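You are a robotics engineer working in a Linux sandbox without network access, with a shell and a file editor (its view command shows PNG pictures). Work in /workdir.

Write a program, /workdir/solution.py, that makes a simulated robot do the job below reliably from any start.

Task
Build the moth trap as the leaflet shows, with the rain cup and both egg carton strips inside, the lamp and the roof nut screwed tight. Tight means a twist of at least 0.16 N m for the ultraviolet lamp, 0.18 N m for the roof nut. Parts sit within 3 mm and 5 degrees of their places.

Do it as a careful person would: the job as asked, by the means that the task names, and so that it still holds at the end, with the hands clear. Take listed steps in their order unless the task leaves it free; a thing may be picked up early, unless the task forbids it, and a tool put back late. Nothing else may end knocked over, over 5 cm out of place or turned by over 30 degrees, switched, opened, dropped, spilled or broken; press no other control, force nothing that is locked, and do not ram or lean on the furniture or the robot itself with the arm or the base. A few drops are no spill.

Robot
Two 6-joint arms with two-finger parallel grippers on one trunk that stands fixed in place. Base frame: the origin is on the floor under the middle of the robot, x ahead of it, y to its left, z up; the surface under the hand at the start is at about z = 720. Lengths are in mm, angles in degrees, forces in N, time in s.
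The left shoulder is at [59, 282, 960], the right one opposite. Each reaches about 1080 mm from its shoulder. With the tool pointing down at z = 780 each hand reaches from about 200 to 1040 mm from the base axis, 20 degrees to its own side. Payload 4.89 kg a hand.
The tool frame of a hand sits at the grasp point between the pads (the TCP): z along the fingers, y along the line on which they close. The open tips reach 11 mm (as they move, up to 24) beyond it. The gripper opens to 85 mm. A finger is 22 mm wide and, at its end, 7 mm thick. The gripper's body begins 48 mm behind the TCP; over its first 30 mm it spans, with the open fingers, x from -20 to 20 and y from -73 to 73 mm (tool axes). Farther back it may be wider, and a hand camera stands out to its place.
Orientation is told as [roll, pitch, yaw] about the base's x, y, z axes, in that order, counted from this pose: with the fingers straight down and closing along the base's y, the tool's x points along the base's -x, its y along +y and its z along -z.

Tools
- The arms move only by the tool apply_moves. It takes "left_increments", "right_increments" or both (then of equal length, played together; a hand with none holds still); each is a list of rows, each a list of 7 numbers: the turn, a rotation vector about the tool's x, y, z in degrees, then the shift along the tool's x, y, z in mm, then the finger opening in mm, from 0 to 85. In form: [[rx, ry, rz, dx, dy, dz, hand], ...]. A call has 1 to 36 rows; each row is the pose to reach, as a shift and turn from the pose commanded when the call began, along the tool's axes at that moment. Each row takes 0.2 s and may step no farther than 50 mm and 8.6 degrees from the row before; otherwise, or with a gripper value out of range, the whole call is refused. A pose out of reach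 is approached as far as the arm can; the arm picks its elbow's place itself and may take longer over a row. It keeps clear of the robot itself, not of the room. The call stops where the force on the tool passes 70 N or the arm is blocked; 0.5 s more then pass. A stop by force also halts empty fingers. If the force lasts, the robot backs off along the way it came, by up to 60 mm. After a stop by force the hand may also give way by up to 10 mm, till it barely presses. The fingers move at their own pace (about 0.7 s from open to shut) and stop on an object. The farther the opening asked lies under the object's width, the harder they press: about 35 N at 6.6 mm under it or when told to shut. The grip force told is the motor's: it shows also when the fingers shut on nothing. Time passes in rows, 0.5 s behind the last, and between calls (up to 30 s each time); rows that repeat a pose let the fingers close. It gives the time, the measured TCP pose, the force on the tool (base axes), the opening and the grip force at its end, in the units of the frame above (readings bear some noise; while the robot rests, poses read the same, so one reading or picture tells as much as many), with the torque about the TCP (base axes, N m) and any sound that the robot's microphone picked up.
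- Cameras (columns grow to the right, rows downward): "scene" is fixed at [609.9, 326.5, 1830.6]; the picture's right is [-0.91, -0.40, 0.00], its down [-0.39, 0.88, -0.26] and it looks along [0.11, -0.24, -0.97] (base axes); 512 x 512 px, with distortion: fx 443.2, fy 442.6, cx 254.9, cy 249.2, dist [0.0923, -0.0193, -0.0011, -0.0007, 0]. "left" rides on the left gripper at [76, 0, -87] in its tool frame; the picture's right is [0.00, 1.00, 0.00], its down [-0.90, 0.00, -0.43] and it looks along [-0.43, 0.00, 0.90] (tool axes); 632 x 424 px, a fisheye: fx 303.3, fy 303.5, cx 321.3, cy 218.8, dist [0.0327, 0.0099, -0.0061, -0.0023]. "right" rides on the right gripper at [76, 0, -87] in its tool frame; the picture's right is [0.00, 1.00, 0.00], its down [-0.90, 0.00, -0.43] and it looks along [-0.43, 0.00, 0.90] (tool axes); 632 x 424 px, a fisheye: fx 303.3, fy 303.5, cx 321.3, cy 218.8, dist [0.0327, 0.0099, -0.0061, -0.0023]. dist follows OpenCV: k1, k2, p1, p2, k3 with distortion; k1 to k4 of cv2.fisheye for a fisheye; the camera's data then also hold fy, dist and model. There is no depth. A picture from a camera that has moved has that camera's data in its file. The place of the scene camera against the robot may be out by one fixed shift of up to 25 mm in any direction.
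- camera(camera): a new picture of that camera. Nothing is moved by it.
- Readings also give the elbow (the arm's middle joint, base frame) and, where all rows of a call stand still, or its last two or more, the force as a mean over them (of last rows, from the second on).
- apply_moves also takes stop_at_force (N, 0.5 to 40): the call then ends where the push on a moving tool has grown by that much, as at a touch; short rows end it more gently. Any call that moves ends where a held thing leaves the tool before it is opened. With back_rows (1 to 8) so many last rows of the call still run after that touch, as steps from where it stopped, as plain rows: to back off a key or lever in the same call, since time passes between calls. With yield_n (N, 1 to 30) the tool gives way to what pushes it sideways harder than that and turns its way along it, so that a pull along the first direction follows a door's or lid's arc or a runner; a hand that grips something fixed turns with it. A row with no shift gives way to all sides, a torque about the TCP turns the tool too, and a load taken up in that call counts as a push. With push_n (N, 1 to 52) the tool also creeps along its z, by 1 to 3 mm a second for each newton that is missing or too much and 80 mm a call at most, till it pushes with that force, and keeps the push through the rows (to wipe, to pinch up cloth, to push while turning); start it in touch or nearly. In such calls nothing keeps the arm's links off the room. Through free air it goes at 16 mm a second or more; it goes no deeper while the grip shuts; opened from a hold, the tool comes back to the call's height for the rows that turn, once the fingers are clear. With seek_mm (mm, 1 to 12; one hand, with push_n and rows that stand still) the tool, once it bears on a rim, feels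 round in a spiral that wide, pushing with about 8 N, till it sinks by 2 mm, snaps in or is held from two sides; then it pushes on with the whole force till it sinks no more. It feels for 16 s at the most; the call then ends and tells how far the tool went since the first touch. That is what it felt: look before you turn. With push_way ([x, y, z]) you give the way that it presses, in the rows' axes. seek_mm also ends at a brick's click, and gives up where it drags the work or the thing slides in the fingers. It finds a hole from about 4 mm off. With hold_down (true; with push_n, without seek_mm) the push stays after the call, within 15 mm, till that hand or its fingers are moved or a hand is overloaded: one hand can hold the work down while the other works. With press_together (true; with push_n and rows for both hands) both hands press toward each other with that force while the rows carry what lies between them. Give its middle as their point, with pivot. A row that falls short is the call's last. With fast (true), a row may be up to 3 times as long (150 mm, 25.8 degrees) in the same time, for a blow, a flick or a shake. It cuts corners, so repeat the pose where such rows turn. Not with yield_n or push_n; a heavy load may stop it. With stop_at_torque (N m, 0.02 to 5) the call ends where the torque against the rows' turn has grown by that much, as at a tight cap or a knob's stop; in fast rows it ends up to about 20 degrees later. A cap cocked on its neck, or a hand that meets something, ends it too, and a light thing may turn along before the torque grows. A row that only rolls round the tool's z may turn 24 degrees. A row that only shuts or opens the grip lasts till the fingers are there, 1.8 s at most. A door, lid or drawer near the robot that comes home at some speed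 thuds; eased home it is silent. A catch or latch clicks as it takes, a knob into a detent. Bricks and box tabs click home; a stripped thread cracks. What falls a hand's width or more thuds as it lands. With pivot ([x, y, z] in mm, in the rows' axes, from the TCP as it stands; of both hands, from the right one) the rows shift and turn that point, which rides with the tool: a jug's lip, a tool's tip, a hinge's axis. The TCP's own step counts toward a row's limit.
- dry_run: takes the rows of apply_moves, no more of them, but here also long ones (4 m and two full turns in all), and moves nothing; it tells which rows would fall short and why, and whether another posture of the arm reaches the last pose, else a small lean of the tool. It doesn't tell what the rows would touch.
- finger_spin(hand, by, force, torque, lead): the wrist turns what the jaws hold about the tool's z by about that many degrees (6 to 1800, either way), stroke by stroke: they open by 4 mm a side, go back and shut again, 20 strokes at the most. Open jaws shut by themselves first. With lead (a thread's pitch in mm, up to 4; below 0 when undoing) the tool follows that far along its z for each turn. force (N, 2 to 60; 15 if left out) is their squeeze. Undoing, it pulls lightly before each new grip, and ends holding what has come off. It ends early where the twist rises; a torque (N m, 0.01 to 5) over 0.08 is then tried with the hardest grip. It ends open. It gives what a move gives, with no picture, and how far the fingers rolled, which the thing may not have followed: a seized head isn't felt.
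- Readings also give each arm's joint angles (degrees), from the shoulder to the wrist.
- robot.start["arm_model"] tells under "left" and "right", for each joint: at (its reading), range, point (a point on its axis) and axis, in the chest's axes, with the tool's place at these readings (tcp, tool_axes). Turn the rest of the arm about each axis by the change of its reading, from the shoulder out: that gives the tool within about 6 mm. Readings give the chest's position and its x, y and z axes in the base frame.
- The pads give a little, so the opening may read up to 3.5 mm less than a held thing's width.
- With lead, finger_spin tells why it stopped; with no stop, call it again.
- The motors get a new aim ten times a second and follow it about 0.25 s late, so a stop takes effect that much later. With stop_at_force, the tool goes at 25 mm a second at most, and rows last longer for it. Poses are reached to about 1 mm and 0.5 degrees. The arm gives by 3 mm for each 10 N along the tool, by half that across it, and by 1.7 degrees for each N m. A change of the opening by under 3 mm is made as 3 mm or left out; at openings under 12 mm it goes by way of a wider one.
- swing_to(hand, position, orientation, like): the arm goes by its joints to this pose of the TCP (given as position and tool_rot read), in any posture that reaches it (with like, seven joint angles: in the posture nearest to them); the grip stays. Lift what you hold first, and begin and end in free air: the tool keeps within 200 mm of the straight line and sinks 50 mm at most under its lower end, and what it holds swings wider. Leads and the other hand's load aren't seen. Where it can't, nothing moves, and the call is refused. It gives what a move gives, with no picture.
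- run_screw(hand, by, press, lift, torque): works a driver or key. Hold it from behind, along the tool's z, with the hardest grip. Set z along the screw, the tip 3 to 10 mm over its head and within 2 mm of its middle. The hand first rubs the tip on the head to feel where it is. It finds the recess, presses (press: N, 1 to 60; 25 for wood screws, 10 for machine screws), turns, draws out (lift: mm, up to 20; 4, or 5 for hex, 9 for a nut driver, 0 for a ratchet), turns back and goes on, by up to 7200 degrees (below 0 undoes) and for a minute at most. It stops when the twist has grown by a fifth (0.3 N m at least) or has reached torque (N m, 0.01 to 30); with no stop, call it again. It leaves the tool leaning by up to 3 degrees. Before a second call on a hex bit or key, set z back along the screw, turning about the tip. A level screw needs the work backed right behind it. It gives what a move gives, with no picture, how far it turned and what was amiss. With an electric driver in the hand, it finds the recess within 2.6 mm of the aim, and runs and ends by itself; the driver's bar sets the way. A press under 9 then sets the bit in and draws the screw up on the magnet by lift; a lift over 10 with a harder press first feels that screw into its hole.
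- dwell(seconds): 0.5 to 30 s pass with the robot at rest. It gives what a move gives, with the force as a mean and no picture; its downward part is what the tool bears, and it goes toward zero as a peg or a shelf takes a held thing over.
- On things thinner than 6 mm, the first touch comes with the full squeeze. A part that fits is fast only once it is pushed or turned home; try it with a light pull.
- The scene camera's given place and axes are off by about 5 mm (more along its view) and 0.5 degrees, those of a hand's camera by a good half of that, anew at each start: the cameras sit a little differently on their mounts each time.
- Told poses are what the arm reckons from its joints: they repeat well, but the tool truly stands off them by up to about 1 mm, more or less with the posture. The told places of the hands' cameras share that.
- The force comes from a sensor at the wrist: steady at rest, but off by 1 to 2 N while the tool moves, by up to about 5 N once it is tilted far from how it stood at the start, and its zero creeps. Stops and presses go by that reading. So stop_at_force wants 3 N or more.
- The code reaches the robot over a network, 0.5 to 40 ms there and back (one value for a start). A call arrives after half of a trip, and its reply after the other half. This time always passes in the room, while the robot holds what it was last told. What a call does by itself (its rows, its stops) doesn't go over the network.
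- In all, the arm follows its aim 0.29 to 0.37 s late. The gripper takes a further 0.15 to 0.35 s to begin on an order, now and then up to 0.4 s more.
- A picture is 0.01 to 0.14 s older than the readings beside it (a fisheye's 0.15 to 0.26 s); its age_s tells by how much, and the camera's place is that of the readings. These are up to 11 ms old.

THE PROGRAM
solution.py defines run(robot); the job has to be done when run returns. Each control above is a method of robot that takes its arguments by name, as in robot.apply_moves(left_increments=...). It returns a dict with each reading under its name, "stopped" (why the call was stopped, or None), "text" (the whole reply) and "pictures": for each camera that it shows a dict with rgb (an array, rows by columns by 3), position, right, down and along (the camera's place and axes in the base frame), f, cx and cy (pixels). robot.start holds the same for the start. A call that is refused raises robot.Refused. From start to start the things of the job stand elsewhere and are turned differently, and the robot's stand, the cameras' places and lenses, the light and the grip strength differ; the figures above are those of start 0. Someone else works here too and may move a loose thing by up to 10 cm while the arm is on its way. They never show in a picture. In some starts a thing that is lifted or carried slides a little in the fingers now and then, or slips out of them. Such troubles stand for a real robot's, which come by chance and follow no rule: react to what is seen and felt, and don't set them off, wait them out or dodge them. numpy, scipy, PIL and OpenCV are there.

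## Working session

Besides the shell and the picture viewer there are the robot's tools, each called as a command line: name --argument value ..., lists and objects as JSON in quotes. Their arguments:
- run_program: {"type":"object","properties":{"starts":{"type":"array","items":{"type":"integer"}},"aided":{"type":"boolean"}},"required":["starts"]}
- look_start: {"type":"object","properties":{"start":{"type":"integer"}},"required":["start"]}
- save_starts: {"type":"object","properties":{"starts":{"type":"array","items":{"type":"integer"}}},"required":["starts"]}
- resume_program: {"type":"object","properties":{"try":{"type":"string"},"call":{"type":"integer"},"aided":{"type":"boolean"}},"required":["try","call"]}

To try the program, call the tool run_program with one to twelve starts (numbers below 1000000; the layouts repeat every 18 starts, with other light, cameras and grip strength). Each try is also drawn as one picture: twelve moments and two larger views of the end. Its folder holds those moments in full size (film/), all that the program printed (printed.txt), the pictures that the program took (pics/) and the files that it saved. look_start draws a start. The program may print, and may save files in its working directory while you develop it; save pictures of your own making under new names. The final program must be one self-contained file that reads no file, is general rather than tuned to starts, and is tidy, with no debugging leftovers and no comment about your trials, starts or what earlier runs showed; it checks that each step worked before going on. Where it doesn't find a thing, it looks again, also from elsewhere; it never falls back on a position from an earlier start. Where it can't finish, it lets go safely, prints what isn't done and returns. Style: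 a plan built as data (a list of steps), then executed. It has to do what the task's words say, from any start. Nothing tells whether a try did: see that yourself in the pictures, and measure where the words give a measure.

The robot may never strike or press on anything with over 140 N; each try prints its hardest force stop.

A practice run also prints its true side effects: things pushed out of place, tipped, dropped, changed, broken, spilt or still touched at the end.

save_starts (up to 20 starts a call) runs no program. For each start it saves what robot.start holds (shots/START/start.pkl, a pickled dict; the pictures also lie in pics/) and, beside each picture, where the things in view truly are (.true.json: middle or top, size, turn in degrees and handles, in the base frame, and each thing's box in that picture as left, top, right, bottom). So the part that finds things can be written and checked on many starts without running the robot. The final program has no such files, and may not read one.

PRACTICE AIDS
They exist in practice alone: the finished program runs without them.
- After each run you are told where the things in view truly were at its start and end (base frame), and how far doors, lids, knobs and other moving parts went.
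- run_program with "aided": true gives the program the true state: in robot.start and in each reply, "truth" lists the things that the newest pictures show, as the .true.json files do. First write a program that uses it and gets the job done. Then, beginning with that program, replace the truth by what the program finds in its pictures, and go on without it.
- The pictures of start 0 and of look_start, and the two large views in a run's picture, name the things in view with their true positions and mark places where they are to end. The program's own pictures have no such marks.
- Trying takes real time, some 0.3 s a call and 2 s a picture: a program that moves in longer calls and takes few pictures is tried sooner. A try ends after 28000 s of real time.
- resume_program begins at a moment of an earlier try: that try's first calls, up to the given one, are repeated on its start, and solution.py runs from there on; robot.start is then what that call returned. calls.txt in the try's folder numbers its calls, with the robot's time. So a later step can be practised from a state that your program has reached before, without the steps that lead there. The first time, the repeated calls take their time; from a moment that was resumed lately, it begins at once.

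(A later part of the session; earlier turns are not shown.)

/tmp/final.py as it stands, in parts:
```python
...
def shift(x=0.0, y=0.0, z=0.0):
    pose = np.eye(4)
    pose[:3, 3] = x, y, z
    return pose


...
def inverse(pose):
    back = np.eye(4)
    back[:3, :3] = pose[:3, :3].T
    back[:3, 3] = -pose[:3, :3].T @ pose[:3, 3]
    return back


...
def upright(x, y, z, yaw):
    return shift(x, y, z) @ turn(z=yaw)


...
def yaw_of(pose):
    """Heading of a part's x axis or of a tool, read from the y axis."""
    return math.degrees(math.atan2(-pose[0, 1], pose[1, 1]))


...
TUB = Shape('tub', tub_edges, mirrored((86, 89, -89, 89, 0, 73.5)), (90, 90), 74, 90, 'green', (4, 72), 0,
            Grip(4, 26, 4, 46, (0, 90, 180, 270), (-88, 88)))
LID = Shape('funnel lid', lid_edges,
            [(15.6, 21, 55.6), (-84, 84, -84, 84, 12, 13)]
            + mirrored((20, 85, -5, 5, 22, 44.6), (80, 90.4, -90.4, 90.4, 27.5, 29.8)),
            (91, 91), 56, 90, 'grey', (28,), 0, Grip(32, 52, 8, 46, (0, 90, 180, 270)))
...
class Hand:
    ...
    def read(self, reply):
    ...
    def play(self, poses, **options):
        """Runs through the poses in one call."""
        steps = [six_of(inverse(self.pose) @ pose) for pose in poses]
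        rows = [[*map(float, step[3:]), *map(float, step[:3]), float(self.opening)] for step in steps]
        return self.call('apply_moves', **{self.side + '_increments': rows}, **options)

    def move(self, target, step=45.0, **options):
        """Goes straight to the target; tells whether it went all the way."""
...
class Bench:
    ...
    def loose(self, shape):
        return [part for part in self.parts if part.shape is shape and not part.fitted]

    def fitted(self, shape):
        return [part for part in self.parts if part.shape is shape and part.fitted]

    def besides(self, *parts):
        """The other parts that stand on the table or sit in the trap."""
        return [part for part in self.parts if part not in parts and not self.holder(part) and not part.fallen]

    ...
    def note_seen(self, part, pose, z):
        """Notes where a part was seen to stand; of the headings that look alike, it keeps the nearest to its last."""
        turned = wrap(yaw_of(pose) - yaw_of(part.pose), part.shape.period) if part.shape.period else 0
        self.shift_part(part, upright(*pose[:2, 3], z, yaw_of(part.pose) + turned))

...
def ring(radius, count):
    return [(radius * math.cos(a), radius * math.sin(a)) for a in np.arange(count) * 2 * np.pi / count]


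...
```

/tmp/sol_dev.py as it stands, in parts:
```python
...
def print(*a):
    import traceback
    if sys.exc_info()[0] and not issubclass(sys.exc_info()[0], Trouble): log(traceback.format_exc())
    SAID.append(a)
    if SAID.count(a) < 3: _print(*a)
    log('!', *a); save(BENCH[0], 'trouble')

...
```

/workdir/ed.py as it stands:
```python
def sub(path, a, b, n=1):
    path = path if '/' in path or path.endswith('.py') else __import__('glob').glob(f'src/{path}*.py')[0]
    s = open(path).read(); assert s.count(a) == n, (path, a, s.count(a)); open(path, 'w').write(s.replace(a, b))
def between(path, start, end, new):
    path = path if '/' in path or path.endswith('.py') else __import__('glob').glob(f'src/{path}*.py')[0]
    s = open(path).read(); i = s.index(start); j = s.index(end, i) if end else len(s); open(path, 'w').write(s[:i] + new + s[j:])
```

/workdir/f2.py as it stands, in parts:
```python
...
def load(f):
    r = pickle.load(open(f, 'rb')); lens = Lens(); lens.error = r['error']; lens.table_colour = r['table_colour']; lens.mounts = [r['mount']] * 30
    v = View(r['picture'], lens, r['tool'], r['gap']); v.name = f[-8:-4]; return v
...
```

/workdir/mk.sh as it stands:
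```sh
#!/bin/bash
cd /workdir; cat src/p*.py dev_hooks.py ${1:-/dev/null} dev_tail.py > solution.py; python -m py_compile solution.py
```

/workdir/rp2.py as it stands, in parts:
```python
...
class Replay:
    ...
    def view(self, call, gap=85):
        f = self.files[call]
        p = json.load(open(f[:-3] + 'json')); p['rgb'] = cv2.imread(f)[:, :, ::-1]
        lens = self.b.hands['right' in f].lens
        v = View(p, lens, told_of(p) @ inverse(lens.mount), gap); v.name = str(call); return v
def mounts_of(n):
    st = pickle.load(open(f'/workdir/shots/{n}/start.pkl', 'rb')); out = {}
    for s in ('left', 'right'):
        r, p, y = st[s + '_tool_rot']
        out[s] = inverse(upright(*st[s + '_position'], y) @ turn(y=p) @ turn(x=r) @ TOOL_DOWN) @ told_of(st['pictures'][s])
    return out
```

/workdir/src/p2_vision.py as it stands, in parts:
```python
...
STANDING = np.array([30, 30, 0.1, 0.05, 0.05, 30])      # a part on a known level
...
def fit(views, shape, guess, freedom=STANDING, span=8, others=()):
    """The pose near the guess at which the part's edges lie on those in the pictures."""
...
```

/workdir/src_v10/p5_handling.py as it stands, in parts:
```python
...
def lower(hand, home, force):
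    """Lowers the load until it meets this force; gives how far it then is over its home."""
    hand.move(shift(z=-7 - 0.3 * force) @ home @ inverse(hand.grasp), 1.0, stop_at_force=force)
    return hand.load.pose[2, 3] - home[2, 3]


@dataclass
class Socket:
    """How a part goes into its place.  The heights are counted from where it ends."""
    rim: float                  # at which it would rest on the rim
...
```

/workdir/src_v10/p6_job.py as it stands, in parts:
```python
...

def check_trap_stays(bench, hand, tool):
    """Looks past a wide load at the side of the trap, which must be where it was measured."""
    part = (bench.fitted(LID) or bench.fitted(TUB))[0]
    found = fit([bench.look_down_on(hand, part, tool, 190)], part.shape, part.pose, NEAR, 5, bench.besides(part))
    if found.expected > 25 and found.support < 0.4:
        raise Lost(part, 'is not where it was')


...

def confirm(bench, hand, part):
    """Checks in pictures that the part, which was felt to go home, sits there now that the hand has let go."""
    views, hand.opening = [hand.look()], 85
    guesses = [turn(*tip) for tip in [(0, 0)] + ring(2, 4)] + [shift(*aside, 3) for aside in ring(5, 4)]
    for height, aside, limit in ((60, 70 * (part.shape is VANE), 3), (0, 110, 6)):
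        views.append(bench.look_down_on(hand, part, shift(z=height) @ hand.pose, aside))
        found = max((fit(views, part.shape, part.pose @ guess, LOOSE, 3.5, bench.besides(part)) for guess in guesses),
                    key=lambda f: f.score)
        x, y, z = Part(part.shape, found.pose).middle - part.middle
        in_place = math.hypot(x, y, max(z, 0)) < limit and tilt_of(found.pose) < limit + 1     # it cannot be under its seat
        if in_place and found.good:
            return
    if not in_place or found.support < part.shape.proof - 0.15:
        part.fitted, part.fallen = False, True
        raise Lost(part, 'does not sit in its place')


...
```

View /workdir/v/m.png

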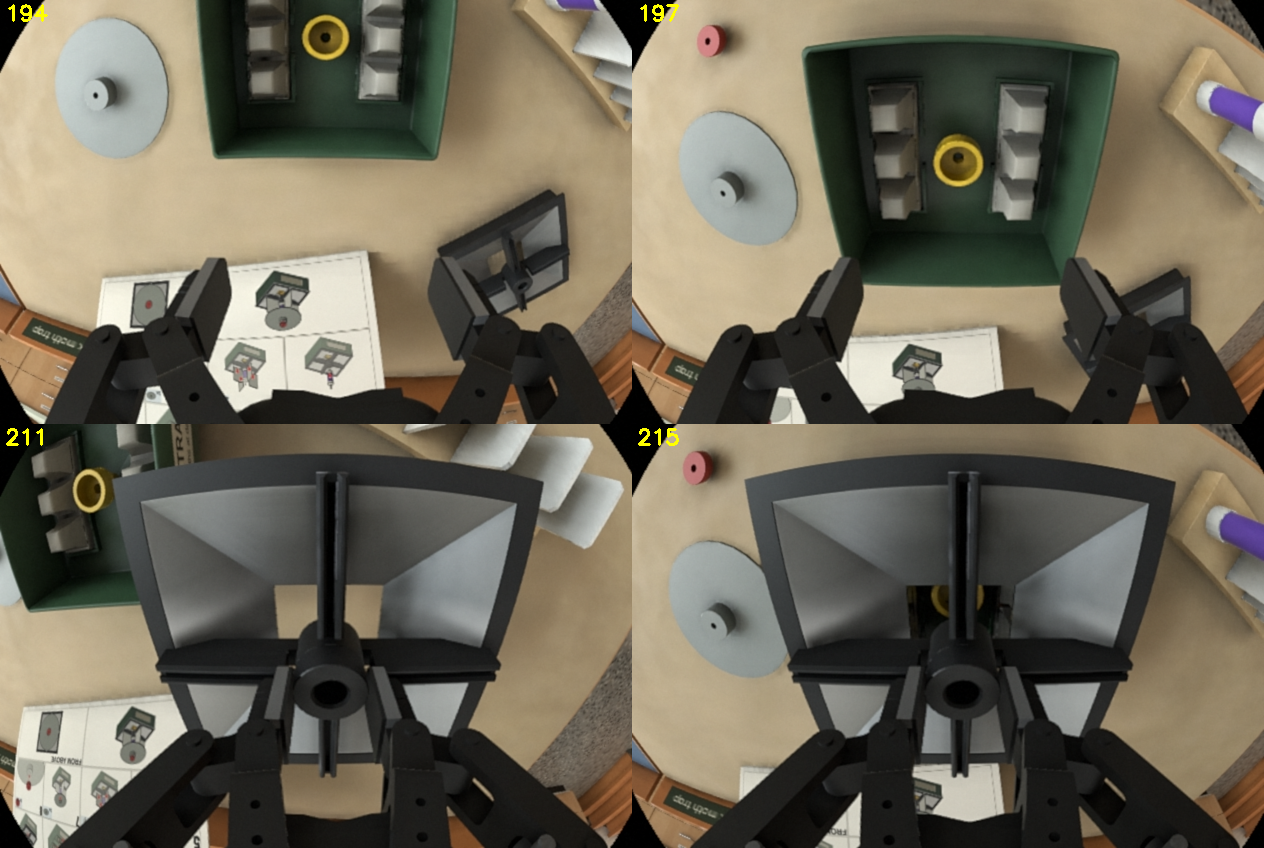

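```bash
cd /workdir && for d in runs/055_start*; do echo $d; grep -A3 "left 38" $d/log.txt | cut -c1-230 | head -3; done 2>/dev/null | head -70; grep -B3 -A8 "left 38" runs/055_start61/log.txt | cut -c1-330
```

```text
runs/055_start200
   left 38 [ 1.6 -0.8 -1.7 -0.3 -0.7  0. ] F [-10.3   6.3  56.7] T [0.34 0.25 0.04] False
#169 t298 apply_ {'left_increments': '2r [0.0, 0.0, 0.0, 0.0, 0.0, 0.0, 52.0]'} -> p[731.2  19.9 835.7] rot[-0.5 -0.6  6.6] F[ 0.   0.  -0.2] T[0.02 0.   0.  ] gap52.5 gf0.0 
#170 t301 apply_ {'left_increments': '7r [0.0, 0.0, 0.0, -0.4, -0.4, -42.0, 52.0]'} -> p[729.7  20.4 847.5] rot[-0.4  0.1  6.7] F[ 0.1 -0.2 -0.7] T[ 0.02  0.02 -0.02] gap52.5 gf0.1 
runs/055_start201
   left 38 [ 1.1 -0.4 -1.5 -0.2 -0.5 -0.1] F [-12.2   7.3  59.3] T [-0.12  0.16 -0.01] False
#177 t325 apply_ {'left_increments': '2r [0.0, 0.0, 0.0, 0.0, 0.0, 0.0, 52.0]'} -> p[746.5  50.2 835.6] rot[ 0.1 -0.6  6.6] F[-0.4  1.1 -0.5] T[-0.17 -0.07 -0.01] gap52.5 gf0.2 
#178 t327 apply_ {'left_increments': '7r [0.0, 0.0, 0.0, -0.4, 0.1, -42.0, 52.0]'} -> p[745.   50.3 846.1] rot[0.6 0.1 7. ] F[-0.2  0.8 -0.8] T[-0.12 -0.04 -0.02] gap52.5 gf0.2 
runs/055_start202
   left 38 [-1.1 -1.8 -1.8 -0.8  0.3  0.3] F [-8.9  4.1 56.9] T [ 0.17  0.2  -0.06] False
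#176 t310 apply_ {'left_increments': '2r [0.0, 0.0, 0.0, 0.0, 0.0, 0.0, 52.0]'} -> p[716.3   5.1 835.4] rot[ 0.  -0.8 13.6] F[-0.5 -0.4 -0.9] T[ 0.07 -0.1  -0.01] gap52.5 gf0.0 
#177 t313 apply_ {'left_increments': '7r [0.0, 0.0, 0.0, -0.6, 0.0, -42.0, 52.0]'} -> p[715.    6.  846.5] rot[ 0.6  0.1 13.6] F[ 0.1 -0.5 -1.7] T[ 0.07  0.   -0.03] gap52.7 gf0.1 
runs/055_start203
   left 38 [ 1.3 -0.3 -2.6  0.  -0.7 -0.2] F [-11.7   4.5  58.2] T [0.13 0.34 0.  ] False
#169 t305 apply_ {'left_increments': '2r [0.0, 0.0, 0.0, 0.0, 0.0, 0.0, 52.0]'} -> p[716.1 110.4 835.8] rot[-0.3 -0.3 22.9] F[ 0.5 -0.2  0.3] T[0.03 0.05 0.01] gap52.4 gf0.0 
#170 t308 apply_ {'left_increments': '7r [0.0, 0.0, 0.0, -0.2, -0.2, -42.0, 52.0]'} -> p[714.5 110.6 848.5] rot[ 0.   0.3 23.3] F[ 0.3 -0.2 -0.8] T[0.03 0.03 0.  ] gap52.4 gf0.1 
runs/055_start204
   left 38 [ 2.1  0.5 -2.3  0.2 -0.5 -0.2] F [-8.7  3.9 54.2] T [0.02 0.39 0.09] False
#179 t327 apply_ {'left_increments': '2r [0.0, 0.0, 0.0, 0.0, 0.0, 0.0, 52.0]'} -> p[732.1  19.9 836.6] rot[  1.   -0.5 -40. ] F[ 1.  -0.3 -0.1] T[0.03 0.13 0.  ] gap52.5 gf0.1 
#180 t329 apply_ {'left_increments': '7r [0.0, 0.0, 0.0, -0.4, 0.7, -42.0, 52.0]'} -> p[730.2  21.1 848.9] rot[  0.6   0.4 -40. ] F[ 1.5 -0.1 -0.6] T[0.02 0.21 0.01] gap52.5 gf0.0 
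runs/055_start205
   left 38 [-1.  -1.1 -2.3 -0.6  0.3 -0.1] F [-10.9   4.4  54.7] T [0.18 0.2  0.04] False
#167 t305 apply_ {'left_increments': '2r [0.0, 0.0, 0.0, 0.0, 0.0, 0.0, 52.0]'} -> p[746.5  65.8 835.7] rot[-0.4 -0.4 14.8] F[-0.3 -0.5 -0.7] T[0.1  0.01 0.01] gap52.3 gf0.0 
#168 t308 apply_ {'left_increments': '7r [0.0, 0.0, 0.0, -0.3, -0.3, -42.0, 52.0]'} -> p[746.3  66.3 847.8] rot[ 0.   0.5 14.8] F[-0.2  0.2 -0.8] T[-0.03  0.   -0.01] gap52.3 gf0.0 
runs/055_start206
runs/055_start207
   left 38 [ 0.5 -1.3 -0.9 -0.5 -0.2  0.1] F [-12.4   4.7  61.1] T [0.05 0.44 0.03] False
#166 t301 apply_ {'left_increments': '2r [0.0, 0.0, 0.0, 0.0, 0.0, 0.0, 52.0]'} -> p[761.6  80.5 835.6] rot[  0.3  -0.7 -58.8] F[-0.5  0.2  0.2] T[-0.01 -0.07  0.  ] gap52.4 gf0.1 
#167 t303 apply_ {'left_increments': '7r [0.0, 0.0, 0.0, -0.5, 0.2, -42.0, 52.0]'} -> p[759.6  81.1 844.8] rot[  0.    0.1 -58.8] F[ 0.   0.3 -0.3] T[-0.02  0.01 -0.02] gap52.0 gf0.1 
runs/055_start41
   left 38 [ 1.6 -1.2 -2.1 -0.2 -0.6  0. ] F [-8.5  3.  57.9] T [ 0.18  0.38 -0.08] False
#190 t336 apply_ {'left_increments': '2r [0.0, 0.0, 0.0, 0.0, 0.0, 0.0, 52.0]'} -> p[716.5 109.1 835.9] rot[-0.8 -0.6 23. ] F[ 0.1 -0.1 -0.2] T[0.06 0.05 0.01] gap52.5 gf0.0 
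#191 t338 apply_ {'left_increments': '7r [0.0, 0.0, 0.0, -0.4, -0.6, -42.0, 52.0]'} -> p[713.6 109.8 848.5] rot[-0.1 -0.1 23.5] F[0.4 0.1 0.3] T[0.03 0.08 0.01] gap52.5 gf0.1 
runs/055_start58
   left 38 [-0.9 -1.6 -2.1 -0.5 -0.  -0.1] F [-8.3  5.6 54.9] T [0.28 0.31 0.05] False
#213 t415 apply_ {'left_increments': '2r [0.0, 0.0, 0.0, 0.0, 0.0, 0.0, 52.0]'} -> p[717.9   4.8 835.2] rot[ 0.  -0.2 14.2] F[ 0.3 -0.2  0.2] T[0.03 0.05 0.01] gap52.4 gf0.0 
#214 t417 apply_ {'left_increments': '7r [0.0, 0.0, 0.0, -0.1, 0.0, -42.0, 52.0]'} -> p[714.9   5.6 846.9] rot[ 0.4  0.6 14.4] F[ 0.4 -0.1 -0.5] T[ 0.02  0.07 -0.02] gap52.4 gf0.2 
runs/055_start61
   left 38 [-0.5 -1.9 -1.8 -0.7  0.2  0.2] F [-11.5   3.4  59. ] T [0.12 0.32 0.02] False
#149 t282 apply_ {'left_increments': '2r [0.0, 0.0, 0.0, 0.0, 0.0, 0.0, 52.0]'} -> p[734.3  78.9 834.8] rot[ 0.1 -0.5  0. ] F[ 0.2 -0.5  0.1] T[ 0.06  0.04 -0.01] gap52.5 gf0.0 
#150 t284 apply_ {'left_increments': '7r [0.0, 0.0, 0.0, -0.4, 0.1, -42.0, 52.0]'} -> p[731.8  79.2 844.8] rot[0.7 0.8 0. ] F[ 0.4 -0.3 -0.3] T[ 0.04  0.05 -0.02] gap52.5 gf0.0 
runs/055_start83
   left 38 [ 1.9  1.1 -4.4  0.6 -0.5 -0.1] F [-5.4  1.6 50.1] T [-0.06  0.29 -0.2 ] False
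#188 t351 apply_ {'left_increments': '2r [0.0, 0.0, 0.0, 0.0, 0.0, 0.0, 52.0]'} -> p[718.5 108.6 836.3] rot[  1.1  -0.8 -44.4] F[ 0.3 -0.9 -0.1] T[0.11 0.04 0.02] gap52.4 gf0.0 
#189 t353 apply_ {'left_increments': '7r [0.0, 0.0, 0.0, -0.6, 0.8, -42.0, 52.0]'} -> p[715.4 109.5 851.8] rot[  0.4   0.  -43.9] F[ 0.4 -0.5 -0.5] T[0.07 0.05 0.01] gap52.4 gf0.0 
#146 t267 apply_ {'left_increments': '2r [0.2, 0.3, -0.0, 0.3, 0.1, 10.2, 24.0]'} -> p[731.7  79.9 856.4] rot[ 0.2  0.2 -0.3] F[ 0.2 -0.9 -2.6] T[ 0.19  0.06 -0.06] gap32.0 gf17.8 
#147 t275 apply_ {'left_increments': '36r [-0.2, -0.0, -0.1, -0.5, -0.6, 35.5, 24.0]', 'stop_at_force': 38} -> p[732.9  79.  836.2] rot[ 0.3 -0.1  0. ] F[-5.3  1.4 26. ] T[0.   0.17 0.01] gap32.0 gf18.4 
#148 t279 apply_ {'left_increments': '20r [-0.1, 0.3, 0.2, 0.8, 0.3, 18.3, 24.0]', 'stop_at_force': 38} -> p[733.2  79.1 834.5] rot[ 0.2 -0.5  0. ] F[-11.5   3.4  59. ] T[0.12 0.32 0.02] gap32.0 gf18.7 
   left 38 [-0.5 -1.9 -1.8 -0.7  0.2  0.2] F [-11.5   3.4  59. ] T [0.12 0.32 0.02] False
#149 t282 apply_ {'left_increments': '2r [0.0, 0.0, 0.0, 0.0, 0.0, 0.0, 52.0]'} -> p[734.3  78.9 834.8] rot[ 0.1 -0.5  0. ] F[ 0.2 -0.5  0.1] T[ 0.06  0.04 -0.01] gap52.5 gf0.0 
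#150 t284 apply_ {'left_increments': '7r [0.0, 0.0, 0.0, -0.4, 0.1, -42.0, 52.0]'} -> p[731.8  79.2 844.8] rot[0.7 0.8 0. ] F[ 0.4 -0.3 -0.3] T[ 0.04  0.05 -0.02] gap52.5 gf0.0 
#151 t286 apply_ {'left_increments': '6r [0.6, -1.3, -0.0, -2.1, 0.1, -32.0, 52.0]'} -> p[735.   79.2 876.9] rot[ 0.  -0.3  0. ] F[ 0.2 -0.3 -0.1] T[0.04 0.02 0.01] gap52.5 gf0.1 
#152 look 152l
#153 t287 apply_ {'left_increments': '3r [0.0, 0.0, 0.0, -0.3, 0.0, -60.0, 85.0]'} -> p[734.4  78.6 936.9] rot[-0.1 -0.6  0. ] F[ 0.6  0.  -0.2] T[0.   0.06 0.  ] gap85.3 gf0.1 
#154 t288 apply_ {'left_increments': '3r [-0.1, 0.3, -0.0, -74.5, 2.2, 0.8, 85.0]'} -> p[808.1  81.  936.6] rot[-0.1 -0.5  0. ] F[ 0.3 -0.5  0.5] T[ 0.05  0.04 -0.01] gap85.3 gf0.1 
#155 look 155l
===== funnel lid state 155
```

```bash
cd /workdir && cat > e1.py <<'E'
from ed import *
sub('p5', '''    """Lowers the load until it meets this force; gives how far it then is over its home."""
    hand.move(shift(z=-7 - 0.3 * force) @ home @ inverse(hand.grasp), 1.0, stop_at_force=force)
    return hand.load.pose[2, 3] - home[2, 3]
''', '''    """Lowers the load until it meets this force; gives how far it then is over its home."""
    hand.move(shift(z=-7 - 0.3 * force) @ home @ inverse(hand.grasp), 1.0, stop_at_force=force)
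    height = hand.load.pose[2, 3] - home[2, 3]
    for _ in range(4):
        if force > 15 and hand.force[2] > 6:        # fingers that open under a hard push drag the work along
            hand.play([shift(z=0.3 * hand.force[2]) @ hand.pose] * 2)
    return height
''')
sub('p6', '''def check_trap_stays(bench, hand, tool):
    """Looks past a wide load at the side of the trap, which must be where it was measured."""
    part = (bench.fitted(LID) or bench.fitted(TUB))[0]
''', '''def widest_part(bench):
    """The part by which the whole trap is best seen from above."""
    return (bench.fitted(LID) or bench.fitted(TUB))[0]


def check_trap_stays(bench, hand, tool):
    """Looks past a wide load at the side of the trap, which must be where it was measured."""
    part = widest_part(bench)
''')
sub('p6', '''def confirm(bench, hand, part):
''', '''def measure_trap(bench, views):
    """Measures the trap afresh, in case the hand has drawn it along a little."""
    part = widest_part(bench)
    guesses = [part.pose @ shift(*aside) for aside in [(0, 0)] + ring(8, 8)]
    found = max((fit(views, part.shape, guess, STANDING, 5, bench.besides(part)) for guess in guesses), key=lambda f: f.score)
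    if found.good:
        bench.note_seen(part, found.pose, part.pose[2, 3])


def confirm(bench, hand, part):
''')
sub('p6', '''        if in_place and found.good:
            return
    if not in_place or''', '''        if in_place and found.good:
            return
        measure_trap(bench, views)
    if not in_place or''')
E
python e1.py && cat > t100c.py <<'E'
exec(open('/workdir/rp2.py').read())
m = mounts_of(100)
r = Replay('056_start100', m); b = r.b
tub, lid = b.loose(TUB)[0], b.loose(LID)[0]
tub.pose = upright(744.76, 50.28, 718.98, 7.9); lid.pose = tub.pose @ shift(z=48); tub.fitted = lid.fitted = True
vs = iter([r.view(222,52), r.view(225), r.view(227)])
class H:
    pose = np.eye(4)
    def look(self): return next(vs)
b.look_down_on = lambda *a: next(vs)
import time; t=time.time()
confirm(b, H(), lid); print(lid.pose[:3,3], tub.pose[:3,3], yaw_of(tub.pose), time.time()-t)
E
python t100c.py
```

```text
[746.57  42.56 766.98] [746.57  42.56 718.98] 8.582437062534176 1.518510103225708
```

```bash
cd /workdir && cat dev_tail.py && ./mk.sh
```

```text
_run = run
def run(robot):
    import traceback
    try: _run(robot)
    except Exception: log(traceback.format_exc()); print('CRASH', traceback.format_exc()[-300:])
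```

run_program --starts '[100,208,209,210,211,212,213,214,215,216,217,218]' --aided true

```text
start 100: the program ran to its end; ended at 1023 s after 425 calls; force stops 0; side effects: none; picture: runs/058_start100/film.png
truly, at the start (base frame, mm): moth trap tub middle [817.0, 62.0, 757.0], turned -157.0 degrees; egg carton strip middle [635.0, 35.0, 740.0], turned -72.0 degrees; egg carton strip middle [775.0, -390.0, 740.0], turned -2.0 degrees; rain cup middle [642.0, -282.0, 737.0], turned 83.0 degrees; funnel lid middle [969.0, 347.0, 748.0], turned 131.0 degrees; vane middle [700.0, 420.0, 774.0], turned -108.0 degrees; vane middle [687.0, 380.0, 774.0], turned -108.0 degrees; vane middle [674.0, 340.0, 774.0], turned -108.0 degrees; vane middle [661.0, 300.0, 774.0], turned -108.0 degrees; rain roof middle [810.0, -180.0, 730.0], turned -90.0 degrees; ultraviolet lamp middle [645.0, 250.0, 793.0], turned -108.0 degrees; roof nut middle [663.0, -175.0, 728.0], turned -57.0 degrees; vane rack middle [672.0, 334.0, 732.0], turned -108.0 degrees
truly, at the end (base frame, mm): moth trap tub middle [745.0, 48.0, 757.0], turned -176.0 degrees; egg carton strip middle [742.0, 98.0, 744.0], turned 4.0 degrees; rain cup middle [744.0, 48.0, 741.0], turned 86.0 degrees; funnel lid middle [745.0, 49.0, 796.0], turned 94.0 degrees; vane middle [748.0, -3.0, 846.0], turned -176.0 degrees; vane middle [694.0, 45.0, 846.0], turned -86.0 degrees; vane middle [742.0, 100.0, 846.0], turned -176.0 degrees; vane middle [797.0, 52.0, 846.0], turned -86.0 degrees; rain roof middle [745.0, 48.0, 914.0], turned -96.0 degrees; ultraviolet lamp middle [745.0, 49.0, 873.0], turned -132.0 degrees; roof nut middle [745.0, 49.0, 932.0], turned -81.0 degrees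; vane rack middle [672.0, 334.0, 732.0], turned -108.0 degrees
lay egg carton strip 1 in its fence: the egg carton strip slipped out of the fingers
The moth trap is built.

start 208: the program ran to its end; ended at 900 s after 381 calls; force stops 0; side effects: none; picture: runs/058_start208/film.png
truly, at the start (base frame, mm): moth trap tub middle [817.0, 61.0, 757.0], turned -157.0 degrees; egg carton strip middle [636.0, 35.0, 740.0], turned -72.0 degrees; egg carton strip middle [774.0, -390.0, 740.0], turned -2.0 degrees; rain cup middle [642.0, -282.0, 737.0], turned 83.0 degrees; funnel lid middle [969.0, 347.0, 748.0], turned 131.0 degrees; vane middle [700.0, 420.0, 774.0], turned -108.0 degrees; vane middle [687.0, 380.0, 774.0], turned -108.0 degrees; vane middle [674.0, 340.0, 774.0], turned -108.0 degrees; vane middle [661.0, 300.0, 774.0], turned -108.0 degrees; rain roof middle [810.0, -180.0, 730.0], turned -90.0 degrees; ultraviolet lamp middle [646.0, 250.0, 793.0], turned -108.0 degrees; roof nut middle [663.0, -175.0, 728.0], turned -57.0 degrees; vane rack middle [672.0, 334.0, 732.0], turned -108.0 degrees
truly, at the end (base frame, mm): moth trap tub middle [743.0, 52.0, 757.0], turned 175.0 degrees; egg carton strip middle [746.0, 101.0, 744.0], turned -5.0 degrees; rain cup middle [743.0, 52.0, 741.0], turned 77.0 degrees; funnel lid middle [743.0, 51.0, 796.0], turned 86.0 degrees; vane middle [737.0, -1.0, 846.0], turned 176.0 degrees; vane middle [692.0, 57.0, 846.0], turned -94.0 degrees; vane middle [749.0, 102.0, 846.0], turned 176.0 degrees; vane middle [795.0, 45.0, 846.0], turned -94.0 degrees; rain roof middle [744.0, 51.0, 914.0], turned -97.0 degrees; ultraviolet lamp middle [743.0, 51.0, 873.0], turned -136.0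 degrees; roof nut middle [743.0, 51.0, 932.0], turned -73.0 degrees; vane rack middle [672.0, 334.0, 732.0], turned -108.0 degrees
The moth trap is built.

start 209: the program ran to its end; ended at 911 s after 367 calls; force stops 0; side effects: none; picture: runs/058_start209/film.png
truly, at the start (base frame, mm): moth trap tub middle [858.0, 113.0, 757.0], turned 46.0 degrees; egg carton strip middle [655.0, -15.0, 740.0], turned -41.0 degrees; egg carton strip middle [674.0, -210.0, 740.0], turned 160.0 degrees; rain cup middle [777.0, -247.0, 737.0], turned 28.0 degrees; funnel lid middle [868.0, 450.0, 748.0], turned 108.0 degrees; vane middle [673.0, 473.0, 774.0], turned -90.0 degrees; vane middle [673.0, 431.0, 774.0], turned -90.0 degrees; vane middle [674.0, 389.0, 774.0], turned -90.0 degrees; vane middle [674.0, 347.0, 774.0], turned -90.0 degrees; rain roof middle [943.0, -141.0, 730.0], turned 14.0 degrees; ultraviolet lamp middle [674.0, 295.0, 793.0], turned -90.0 degrees; roof nut middle [763.0, -101.0, 728.0], turned -40.0 degrees; vane rack middle [674.0, 383.0, 732.0], turned -90.0 degrees
truly, at the end (base frame, mm): moth trap tub middle [714.0, 109.0, 757.0], turned 45.0 degrees; egg carton strip middle [749.0, 75.0, 744.0], turned -135.0 degrees; rain cup middle [714.0, 109.0, 741.0], turned 43.0 degrees; funnel lid middle [715.0, 109.0, 796.0], turned 45.0 degrees; vane middle [678.0, 72.0, 846.0], turned -45.0 degrees; vane middle [678.0, 145.0, 846.0], turned -135.0 degrees; vane middle [751.0, 145.0, 846.0], turned -45.0 degrees; vane middle [752.0, 72.0, 846.0], turned -135.0 degrees; rain roof middle [714.0, 108.0, 914.0], turned 24.0 degrees; ultraviolet lamp middle [715.0, 109.0, 873.0], turned -101.0 degrees; roof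 nut middle [715.0, 109.0, 932.0], turned -26.0 degrees; vane rack middle [674.0, 384.0, 732.0], turned -90.0 degrees
The moth trap is built.

start 210: the program ran to its end; ended at 883 s after 365 calls; force stops 0; side effects: none; picture: runs/058_start210/film.png
truly, at the start (base frame, mm): moth trap tub middle [694.0, 74.0, 757.0], turned -174.0 degrees; egg carton strip middle [902.0, 78.0, 740.0], turned -57.0 degrees; egg carton strip middle [646.0, -230.0, 740.0], turned 77.0 degrees; rain cup middle [884.0, -358.0, 737.0], turned -94.0 degrees; funnel lid middle [910.0, 316.0, 748.0], turned 69.0 degrees; vane middle [719.0, 447.0, 774.0], turned -106.0 degrees; vane middle [708.0, 407.0, 774.0], turned -106.0 degrees; vane middle [696.0, 367.0, 774.0], turned -106.0 degrees; vane middle [684.0, 326.0, 774.0], turned -106.0 degrees; rain roof middle [842.0, -211.0, 730.0], turned -140.0 degrees; ultraviolet lamp middle [670.0, 276.0, 793.0], turned -106.0 degrees; roof nut middle [847.0, -60.0, 728.0], turned -29.0 degrees; vane rack middle [694.0, 361.0, 732.0], turned -106.0 degrees
truly, at the end (base frame, mm): moth trap tub middle [694.0, 72.0, 757.0], turned -175.0 degrees; egg carton strip middle [698.0, 22.0, 744.0], turned -174.0 degrees; egg carton strip middle [689.0, 123.0, 744.0], turned -175.0 degrees; rain cup middle [694.0, 73.0, 741.0], turned -58.0 degrees; funnel lid middle [694.0, 72.0, 796.0], turned 95.0 degrees; vane middle [746.0, 77.0, 846.0], turned -85.0 degrees; vane middle [699.0, 20.0, 846.0], turned -175.0 degrees; vane middle [643.0, 67.0, 846.0], turned -85.0 degrees; vane middle [690.0, 123.0, 846.0], turned -175.0 degrees; rain roof middle [694.0, 72.0, 914.0], turned -103.0 degrees; ultraviolet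 lamp middle [694.0, 72.0, 873.0], turned -125.0 degrees; roof nut middle [694.0, 72.0, 932.0], turned -44.0 degrees; vane rack middle [694.0, 361.0, 732.0], turned -106.0 degrees
The moth trap is built.

start 211: the program ran to its end; ended at 923 s after 382 calls; force stops 0; side effects: none; picture: runs/058_start211/film.png
truly, at the start (base frame, mm): moth trap tub middle [836.0, 14.0, 757.0], turned -162.0 degrees; egg carton strip middle [624.0, -13.0, 740.0], turned 158.0 degrees; egg carton strip middle [660.0, -411.0, 740.0], turned 65.0 degrees; rain cup middle [864.0, -368.0, 737.0], turned -89.0 degrees; funnel lid middle [836.0, 360.0, 748.0], turned 86.0 degrees; vane middle [585.0, 342.0, 774.0], turned -72.0 degrees; vane middle [598.0, 302.0, 774.0], turned -72.0 degrees; vane middle [611.0, 262.0, 774.0], turned -72.0 degrees; vane middle [624.0, 222.0, 774.0], turned -72.0 degrees; rain roof middle [804.0, -200.0, 730.0], turned -90.0 degrees; ultraviolet lamp middle [640.0, 173.0, 793.0], turned -72.0 degrees; roof nut middle [817.0, -425.0, 728.0], turned 42.0 degrees; vane rack middle [613.0, 256.0, 732.0], turned -72.0 degrees
truly, at the end (base frame, mm): moth trap tub middle [733.0, 20.0, 757.0], turned -179.0 degrees; egg carton strip middle [733.0, -30.0, 744.0], turned 1.0 degrees; egg carton strip middle [733.0, 69.0, 744.0], turned -180.0 degrees; rain cup middle [733.0, 20.0, 741.0], turned -89.0 degrees; funnel lid middle [733.0, 19.0, 796.0], turned 91.0 degrees; vane middle [785.0, 20.0, 846.0], turned -89.0 degrees; vane middle [734.0, -32.0, 846.0], turned -179.0 degrees; vane middle [681.0, 18.0, 846.0], turned -89.0 degrees; vane middle [732.0, 71.0, 846.0], turned -179.0 degrees; rain roof middle [732.0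, 19.0, 914.0], turned -95.0 degrees; ultraviolet lamp middle [733.0, 19.0, 873.0], turned -95.0 degrees; roof nut middle [733.0, 19.0, 932.0], turned 52.0 degrees; vane rack middle [613.0, 256.0, 732.0], turned -72.0 degrees
The moth trap is built.

start 212: the program ran to its end; ended at 444 s after 218 calls; force stops 0; side effects: none; picture: runs/058_start212/film.png
truly, at the start (base frame, mm): moth trap tub middle [841.0, 78.0, 757.0], turned 154.0 degrees; egg carton strip middle [663.0, 123.0, 740.0], turned -99.0 degrees; egg carton strip middle [764.0, -351.0, 740.0], turned 145.0 degrees; rain cup middle [681.0, -121.0, 737.0], turned 144.0 degrees; funnel lid middle [995.0, 425.0, 748.0], turned -113.0 degrees; vane middle [768.0, 516.0, 774.0], turned -107.0 degrees; vane middle [756.0, 476.0, 774.0], turned -107.0 degrees; vane middle [743.0, 436.0, 774.0], turned -107.0 degrees; vane middle [730.0, 396.0, 774.0], turned -107.0 degrees; rain roof middle [876.0, -156.0, 730.0], turned -104.0 degrees; ultraviolet lamp middle [715.0, 346.0, 793.0], turned -107.0 degrees; roof nut middle [899.0, -292.0, 728.0], turned 163.0 degrees; vane rack middle [741.0, 430.0, 732.0], turned -107.0 degrees
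truly, at the end (base frame, mm): moth trap tub middle [761.0, 64.0, 757.0], turned 138.0 degrees; egg carton strip middle [728.0, 28.0, 744.0], turned -41.0 degrees; egg carton strip middle [795.0, 100.0, 744.0], turned 138.0 degrees; rain cup middle [761.0, 65.0, 741.0], turned 165.0 degrees; funnel lid middle [1060.0, 379.0, 748.0], turned -113.0 degrees; vane middle [768.0, 516.0, 774.0], turned -107.0 degrees; vane middle [756.0, 476.0, 774.0], turned -107.0 degrees; vane middle [743.0, 436.0, 774.0], turned -107.0 degrees; vane middle [730.0, 396.0, 774.0], turned -107.0 degrees; rain roof middle [876.0, -156.0, 730.0], turned -104.0 degrees; ultraviolet lamp middle [715.0, 346.0, 793.0], turned -107.0 degrees; roof nut middle [899.0, -292.0, 728.0], turned 163.0 degrees; vane rack middle [741.0, 430.0, 732.0], turned -107.0 degrees
lay egg carton strip 1 in its fence: the egg carton strip slipped out of the fingers
press the funnel lid on: the funnel lid has moved out of reach
press the funnel lid on: the funnel lid cannot be gripped
press the funnel lid on: the funnel lid cannot be gripped
Not done: press the funnel lid on; screw the lamp in tight; stand vane 1 in its slot; stand vane 2 in its slot; stand vane 3 in its slot; stand vane 4 in its slot; put the roof on; screw the roof nut on tight

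start 213: the program ran to its end; ended at 924 s after 400 calls; force stops 0; side effects: none; picture: runs/058_start213/film.png
truly, at the start (base frame, mm): moth trap tub middle [835.0, 176.0, 757.0], turned 96.0 degrees; egg carton strip middle [782.0, -79.0, 740.0], turned 62.0 degrees; egg carton strip middle [790.0, -253.0, 740.0], turned 93.0 degrees; rain cup middle [697.0, -140.0, 737.0], turned 91.0 degrees; funnel lid middle [838.0, 399.0, 748.0], turned -178.0 degrees; vane middle [674.0, 553.0, 774.0], turned -87.0 degrees; vane middle [676.0, 511.0, 774.0], turned -87.0 degrees; vane middle [679.0, 469.0, 774.0], turned -87.0 degrees; vane middle [681.0, 427.0, 774.0], turned -87.0 degrees; rain roof middle [932.0, -83.0, 730.0], turned 174.0 degrees; ultraviolet lamp middle [684.0, 375.0, 793.0], turned -87.0 degrees; roof nut middle [983.0, -296.0, 728.0], turned 13.0 degrees; vane rack middle [679.0, 463.0, 732.0], turned -87.0 degrees
truly, at the end (base frame, mm): moth trap tub middle [748.0, 64.0, 757.0], turned 81.0 degrees; egg carton strip middle [798.0, 56.0, 744.0], turned 81.0 degrees; rain cup middle [748.0, 64.0, 741.0], turned 106.0 degrees; funnel lid middle [748.0, 64.0, 796.0], turned 171.0 degrees; vane middle [740.0, 13.0, 846.0], turned 171.0 degrees; vane middle [698.0, 72.0, 846.0], turned -99.0 degrees; vane middle [757.0, 116.0, 846.0], turned 171.0 degrees; vane middle [799.0, 56.0, 846.0], turned -99.0 degrees; rain roof middle [748.0, 64.0, 914.0], turned -168.0 degrees; ultraviolet lamp middle [748.0, 64.0, 873.0], turned -121.0 degrees; roof nut middle [748.0, 64.0, 932.0], turned 17.0 degrees; vane rack middle [679.0, 462.0, 732.0], turned -87.0 degrees
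The moth trap is built.

start 214: the program ran to its end; ended at 967 s after 402 calls; force stops 0; side effects: none; picture: runs/058_start214/film.png
truly, at the start (base frame, mm): moth trap tub middle [909.0, 115.0, 757.0], turned -31.0 degrees; egg carton strip middle [655.0, 46.0, 740.0], turned -161.0 degrees; egg carton strip middle [686.0, -259.0, 740.0], turned 88.0 degrees; rain cup middle [706.0, -360.0, 737.0], turned -4.0 degrees; funnel lid middle [899.0, 423.0, 748.0], turned -14.0 degrees; vane middle [663.0, 356.0, 774.0], turned -89.0 degrees; vane middle [664.0, 314.0, 774.0], turned -89.0 degrees; vane middle [665.0, 272.0, 774.0], turned -89.0 degrees; vane middle [666.0, 230.0, 774.0], turned -89.0 degrees; rain roof middle [862.0, -125.0, 730.0], turned -87.0 degrees; ultraviolet lamp middle [667.0, 178.0, 793.0], turned -89.0 degrees; roof nut middle [868.0, -283.0, 728.0], turned -158.0 degrees; vane rack middle [665.0, 266.0, 732.0], turned -89.0 degrees
truly, at the end (base frame, mm): moth trap tub middle [730.0, 35.0, 757.0], turned -65.0 degrees; egg carton strip middle [775.0, 56.0, 744.0], turned -65.0 degrees; rain cup middle [730.0, 36.0, 741.0], turned 22.0 degrees; funnel lid middle [730.0, 35.0, 796.0], turned -65.0 degrees; vane middle [750.0, -13.0, 846.0], turned -155.0 degrees; vane middle [684.0, 12.0, 846.0], turned -65.0 degrees; vane middle [708.0, 83.0, 846.0], turned -155.0 degrees; vane middle [777.0, 57.0, 846.0], turned -65.0 degrees; rain roof middle [730.0, 35.0, 914.0], turned -64.0 degrees; ultraviolet lamp middle [730.0, 35.0, 873.0], turned -89.0 degrees; roof nut middle [730.0, 35.0, 932.0], turned -154.0 degrees; vane rack middle [665.0, 266.0, 732.0], turned -89.0 degrees
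The moth trap is built.

start 215: the program ran to its end; ended at 959 s after 408 calls; force stops 0; side effects: none; picture: runs/058_start215/film.png
truly, at the start (base frame, mm): moth trap tub middle [829.0, 29.0, 757.0], turned -167.0 degrees; egg carton strip middle [665.0, -143.0, 740.0], turned 96.0 degrees; egg carton strip middle [727.0, -425.0, 740.0], turned 66.0 degrees; rain cup middle [636.0, -318.0, 737.0], turned -24.0 degrees; funnel lid middle [945.0, 256.0, 748.0], turned -1.0 degrees; vane middle [689.0, 435.0, 774.0], turned -64.0 degrees; vane middle [708.0, 397.0, 774.0], turned -64.0 degrees; vane middle [726.0, 360.0, 774.0], turned -64.0 degrees; vane middle [745.0, 322.0, 774.0], turned -64.0 degrees; rain roof middle [832.0, -194.0, 730.0], turned -13.0 degrees; ultraviolet lamp middle [768.0, 276.0, 793.0], turned -64.0 degrees; roof nut middle [894.0, -432.0, 728.0], turned -6.0 degrees; vane rack middle [729.0, 354.0, 732.0], turned -64.0 degrees
truly, at the end (base frame, mm): moth trap tub middle [737.0, 49.0, 757.0], turned -156.0 degrees; egg carton strip middle [716.0, 93.0, 744.0], turned 24.0 degrees; egg carton strip middle [759.0, 2.0, 744.0], turned 24.0 degrees; rain cup middle [738.0, 49.0, 741.0], turned -1.0 degrees; funnel lid middle [737.0, 49.0, 796.0], turned -66.0 degrees; vane middle [690.0, 27.0, 846.0], turned -66.0 degrees; vane middle [716.0, 96.0, 846.0], turned -156.0 degrees; vane middle [785.0, 70.0, 846.0], turned -66.0 degrees; vane middle [757.0, 1.0, 846.0], turned -156.0 degrees; rain roof middle [737.0, 48.0, 914.0], turned 12.0 degrees; ultraviolet lamp middle [737.0, 49.0, 873.0], turned -91.0 degrees; roof nut middle [737.0, 49.0, 932.0], turned 12.0 degrees; vane rack middle [729.0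, 354.0, 732.0], turned -64.0 degrees
bring the tub within reach: the tub is not where it was
The moth trap is built.

start 216: the program ran to its end; ended at 950 s after 419 calls; force stops 0; side effects: none; picture: runs/058_start216/film.png
truly, at the start (base frame, mm): moth trap tub middle [901.0, 143.0, 757.0], turned 57.0 degrees; egg carton strip middle [726.0, 158.0, 740.0], turned -110.0 degrees; egg carton strip middle [986.0, -271.0, 740.0], turned 92.0 degrees; rain cup middle [678.0, -334.0, 737.0], turned -7.0 degrees; funnel lid middle [906.0, 423.0, 748.0], turned -10.0 degrees; vane middle [722.0, 514.0, 774.0], turned -97.0 degrees; vane middle [718.0, 472.0, 774.0], turned -97.0 degrees; vane middle [713.0, 430.0, 774.0], turned -97.0 degrees; vane middle [708.0, 389.0, 774.0], turned -97.0 degrees; rain roof middle [780.0, -104.0, 730.0], turned -88.0 degrees; ultraviolet lamp middle [702.0, 337.0, 793.0], turned -97.0 degrees; roof nut middle [855.0, -316.0, 728.0], turned 81.0 degrees; vane rack middle [712.0, 424.0, 732.0], turned -97.0 degrees
truly, at the end (base frame, mm): moth trap tub middle [758.0, 64.0, 757.0], turned 40.0 degrees; rain cup middle [758.0, 64.0, 741.0], turned 4.0 degrees; funnel lid middle [758.0, 65.0, 796.0], turned -50.0 degrees; vane middle [792.0, 25.0, 846.0], turned -140.0 degrees; vane middle [719.0, 31.0, 846.0], turned -50.0 degrees; vane middle [726.0, 105.0, 846.0], turned -140.0 degrees; vane middle [798.0, 98.0, 846.0], turned -49.0 degrees; rain roof middle [758.0, 65.0, 914.0], turned -79.0 degrees; ultraviolet lamp middle [758.0, 65.0, 873.0], turned -110.0 degrees; roof nut middle [758.0, 65.0, 932.0], turned 101.0 degrees; vane rack middle [712.0, 424.0, 732.0], turned -97.0 degrees
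The moth trap is built.

start 217: the program ran to its end; ended at 919 s after 386 calls; force stops 0; side effects: none; picture: runs/058_start217/film.png
truly, at the start (base frame, mm): moth trap tub middle [921.0, -117.0, 757.0], turned 92.0 degrees; egg carton strip middle [882.0, -370.0, 740.0], turned -74.0 degrees; egg carton strip middle [736.0, -341.0, 740.0], turned 117.0 degrees; rain cup middle [627.0, -355.0, 737.0], turned -87.0 degrees; funnel lid middle [836.0, 225.0, 748.0], turned 94.0 degrees; vane middle [677.0, 291.0, 774.0], turned -94.0 degrees; vane middle [674.0, 249.0, 774.0], turned -94.0 degrees; vane middle [672.0, 208.0, 774.0], turned -94.0 degrees; vane middle [669.0, 166.0, 774.0], turned -94.0 degrees; rain roof middle [686.0, -113.0, 730.0], turned 120.0 degrees; ultraviolet lamp middle [665.0, 114.0, 793.0], turned -94.0 degrees; roof nut middle [752.0, -448.0, 728.0], turned 49.0 degrees; vane rack middle [671.0, 202.0, 732.0], turned -94.0 degrees
truly, at the end (base frame, mm): moth trap tub middle [684.0, -41.0, 757.0], turned 85.0 degrees; egg carton strip middle [735.0, -45.0, 744.0], turned 85.0 degrees; rain cup middle [684.0, -40.0, 741.0], turned -66.0 degrees; funnel lid middle [685.0, -41.0, 796.0], turned 85.0 degrees; vane middle [678.0, -92.0, 846.0], turned 175.0 degrees; vane middle [633.0, -34.0, 846.0], turned -95.0 degrees; vane middle [691.0, 11.0, 846.0], turned 175.0 degrees; vane middle [736.0, -47.0, 846.0], turned -95.0 degrees; rain roof middle [685.0, -41.0, 914.0], turned 111.0 degrees; ultraviolet lamp middle [685.0, -41.0, 873.0], turned -93.0 degrees; roof nut middle [685.0, -41.0, 932.0], turned 53.0 degrees
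The moth trap is built.

start 218: the program ran to its end; ended at 861 s after 369 calls; force stops 0; side effects: none; picture: runs/058_start218/film.png
truly, at the start (base frame, mm): moth trap tub middle [838.0, 19.0, 757.0], turned 126.0 degrees; egg carton strip middle [639.0, -27.0, 740.0], turned 11.0 degrees; egg carton strip middle [643.0, -172.0, 740.0], turned 168.0 degrees; rain cup middle [631.0, -354.0, 737.0], turned -146.0 degrees; funnel lid middle [863.0, 323.0, 748.0], turned 31.0 degrees; vane middle [654.0, 368.0, 774.0], turned -80.0 degrees; vane middle [661.0, 327.0, 774.0], turned -80.0 degrees; vane middle [668.0, 286.0, 774.0], turned -80.0 degrees; vane middle [675.0, 244.0, 774.0], turned -80.0 degrees; rain roof middle [816.0, -221.0, 730.0], turned 179.0 degrees; ultraviolet lamp middle [684.0, 193.0, 793.0], turned -80.0 degrees; roof nut middle [929.0, -291.0, 728.0], turned 171.0 degrees; vane rack middle [669.0, 280.0, 732.0], turned -80.0 degrees
truly, at the end (base frame, mm): moth trap tub middle [730.0, 23.0, 757.0], turned 89.0 degrees; egg carton strip middle [781.0, 22.0, 744.0], turned -91.0 degrees; rain cup middle [730.0, 23.0, 741.0], turned -118.0 degrees; funnel lid middle [731.0, 24.0, 796.0], turned -1.0 degrees; vane middle [730.0, -28.0, 846.0], turned 179.0 degrees; vane middle [679.0, 26.0, 846.0], turned -91.0 degrees; vane middle [734.0, 76.0, 846.0], turned 179.0 degrees; vane middle [782.0, 21.0, 846.0], turned -91.0 degrees; rain roof middle [730.0, 23.0, 914.0], turned 180.0 degrees; ultraviolet lamp middle [731.0, 24.0, 873.0], turned -103.0 degrees; roof nut middle [731.0, 24.0, 932.0], turned -180.0 degrees; vane rack middle [669.0, 279.0, 732.0], turned -80.0 degrees
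The moth trap is built.
```

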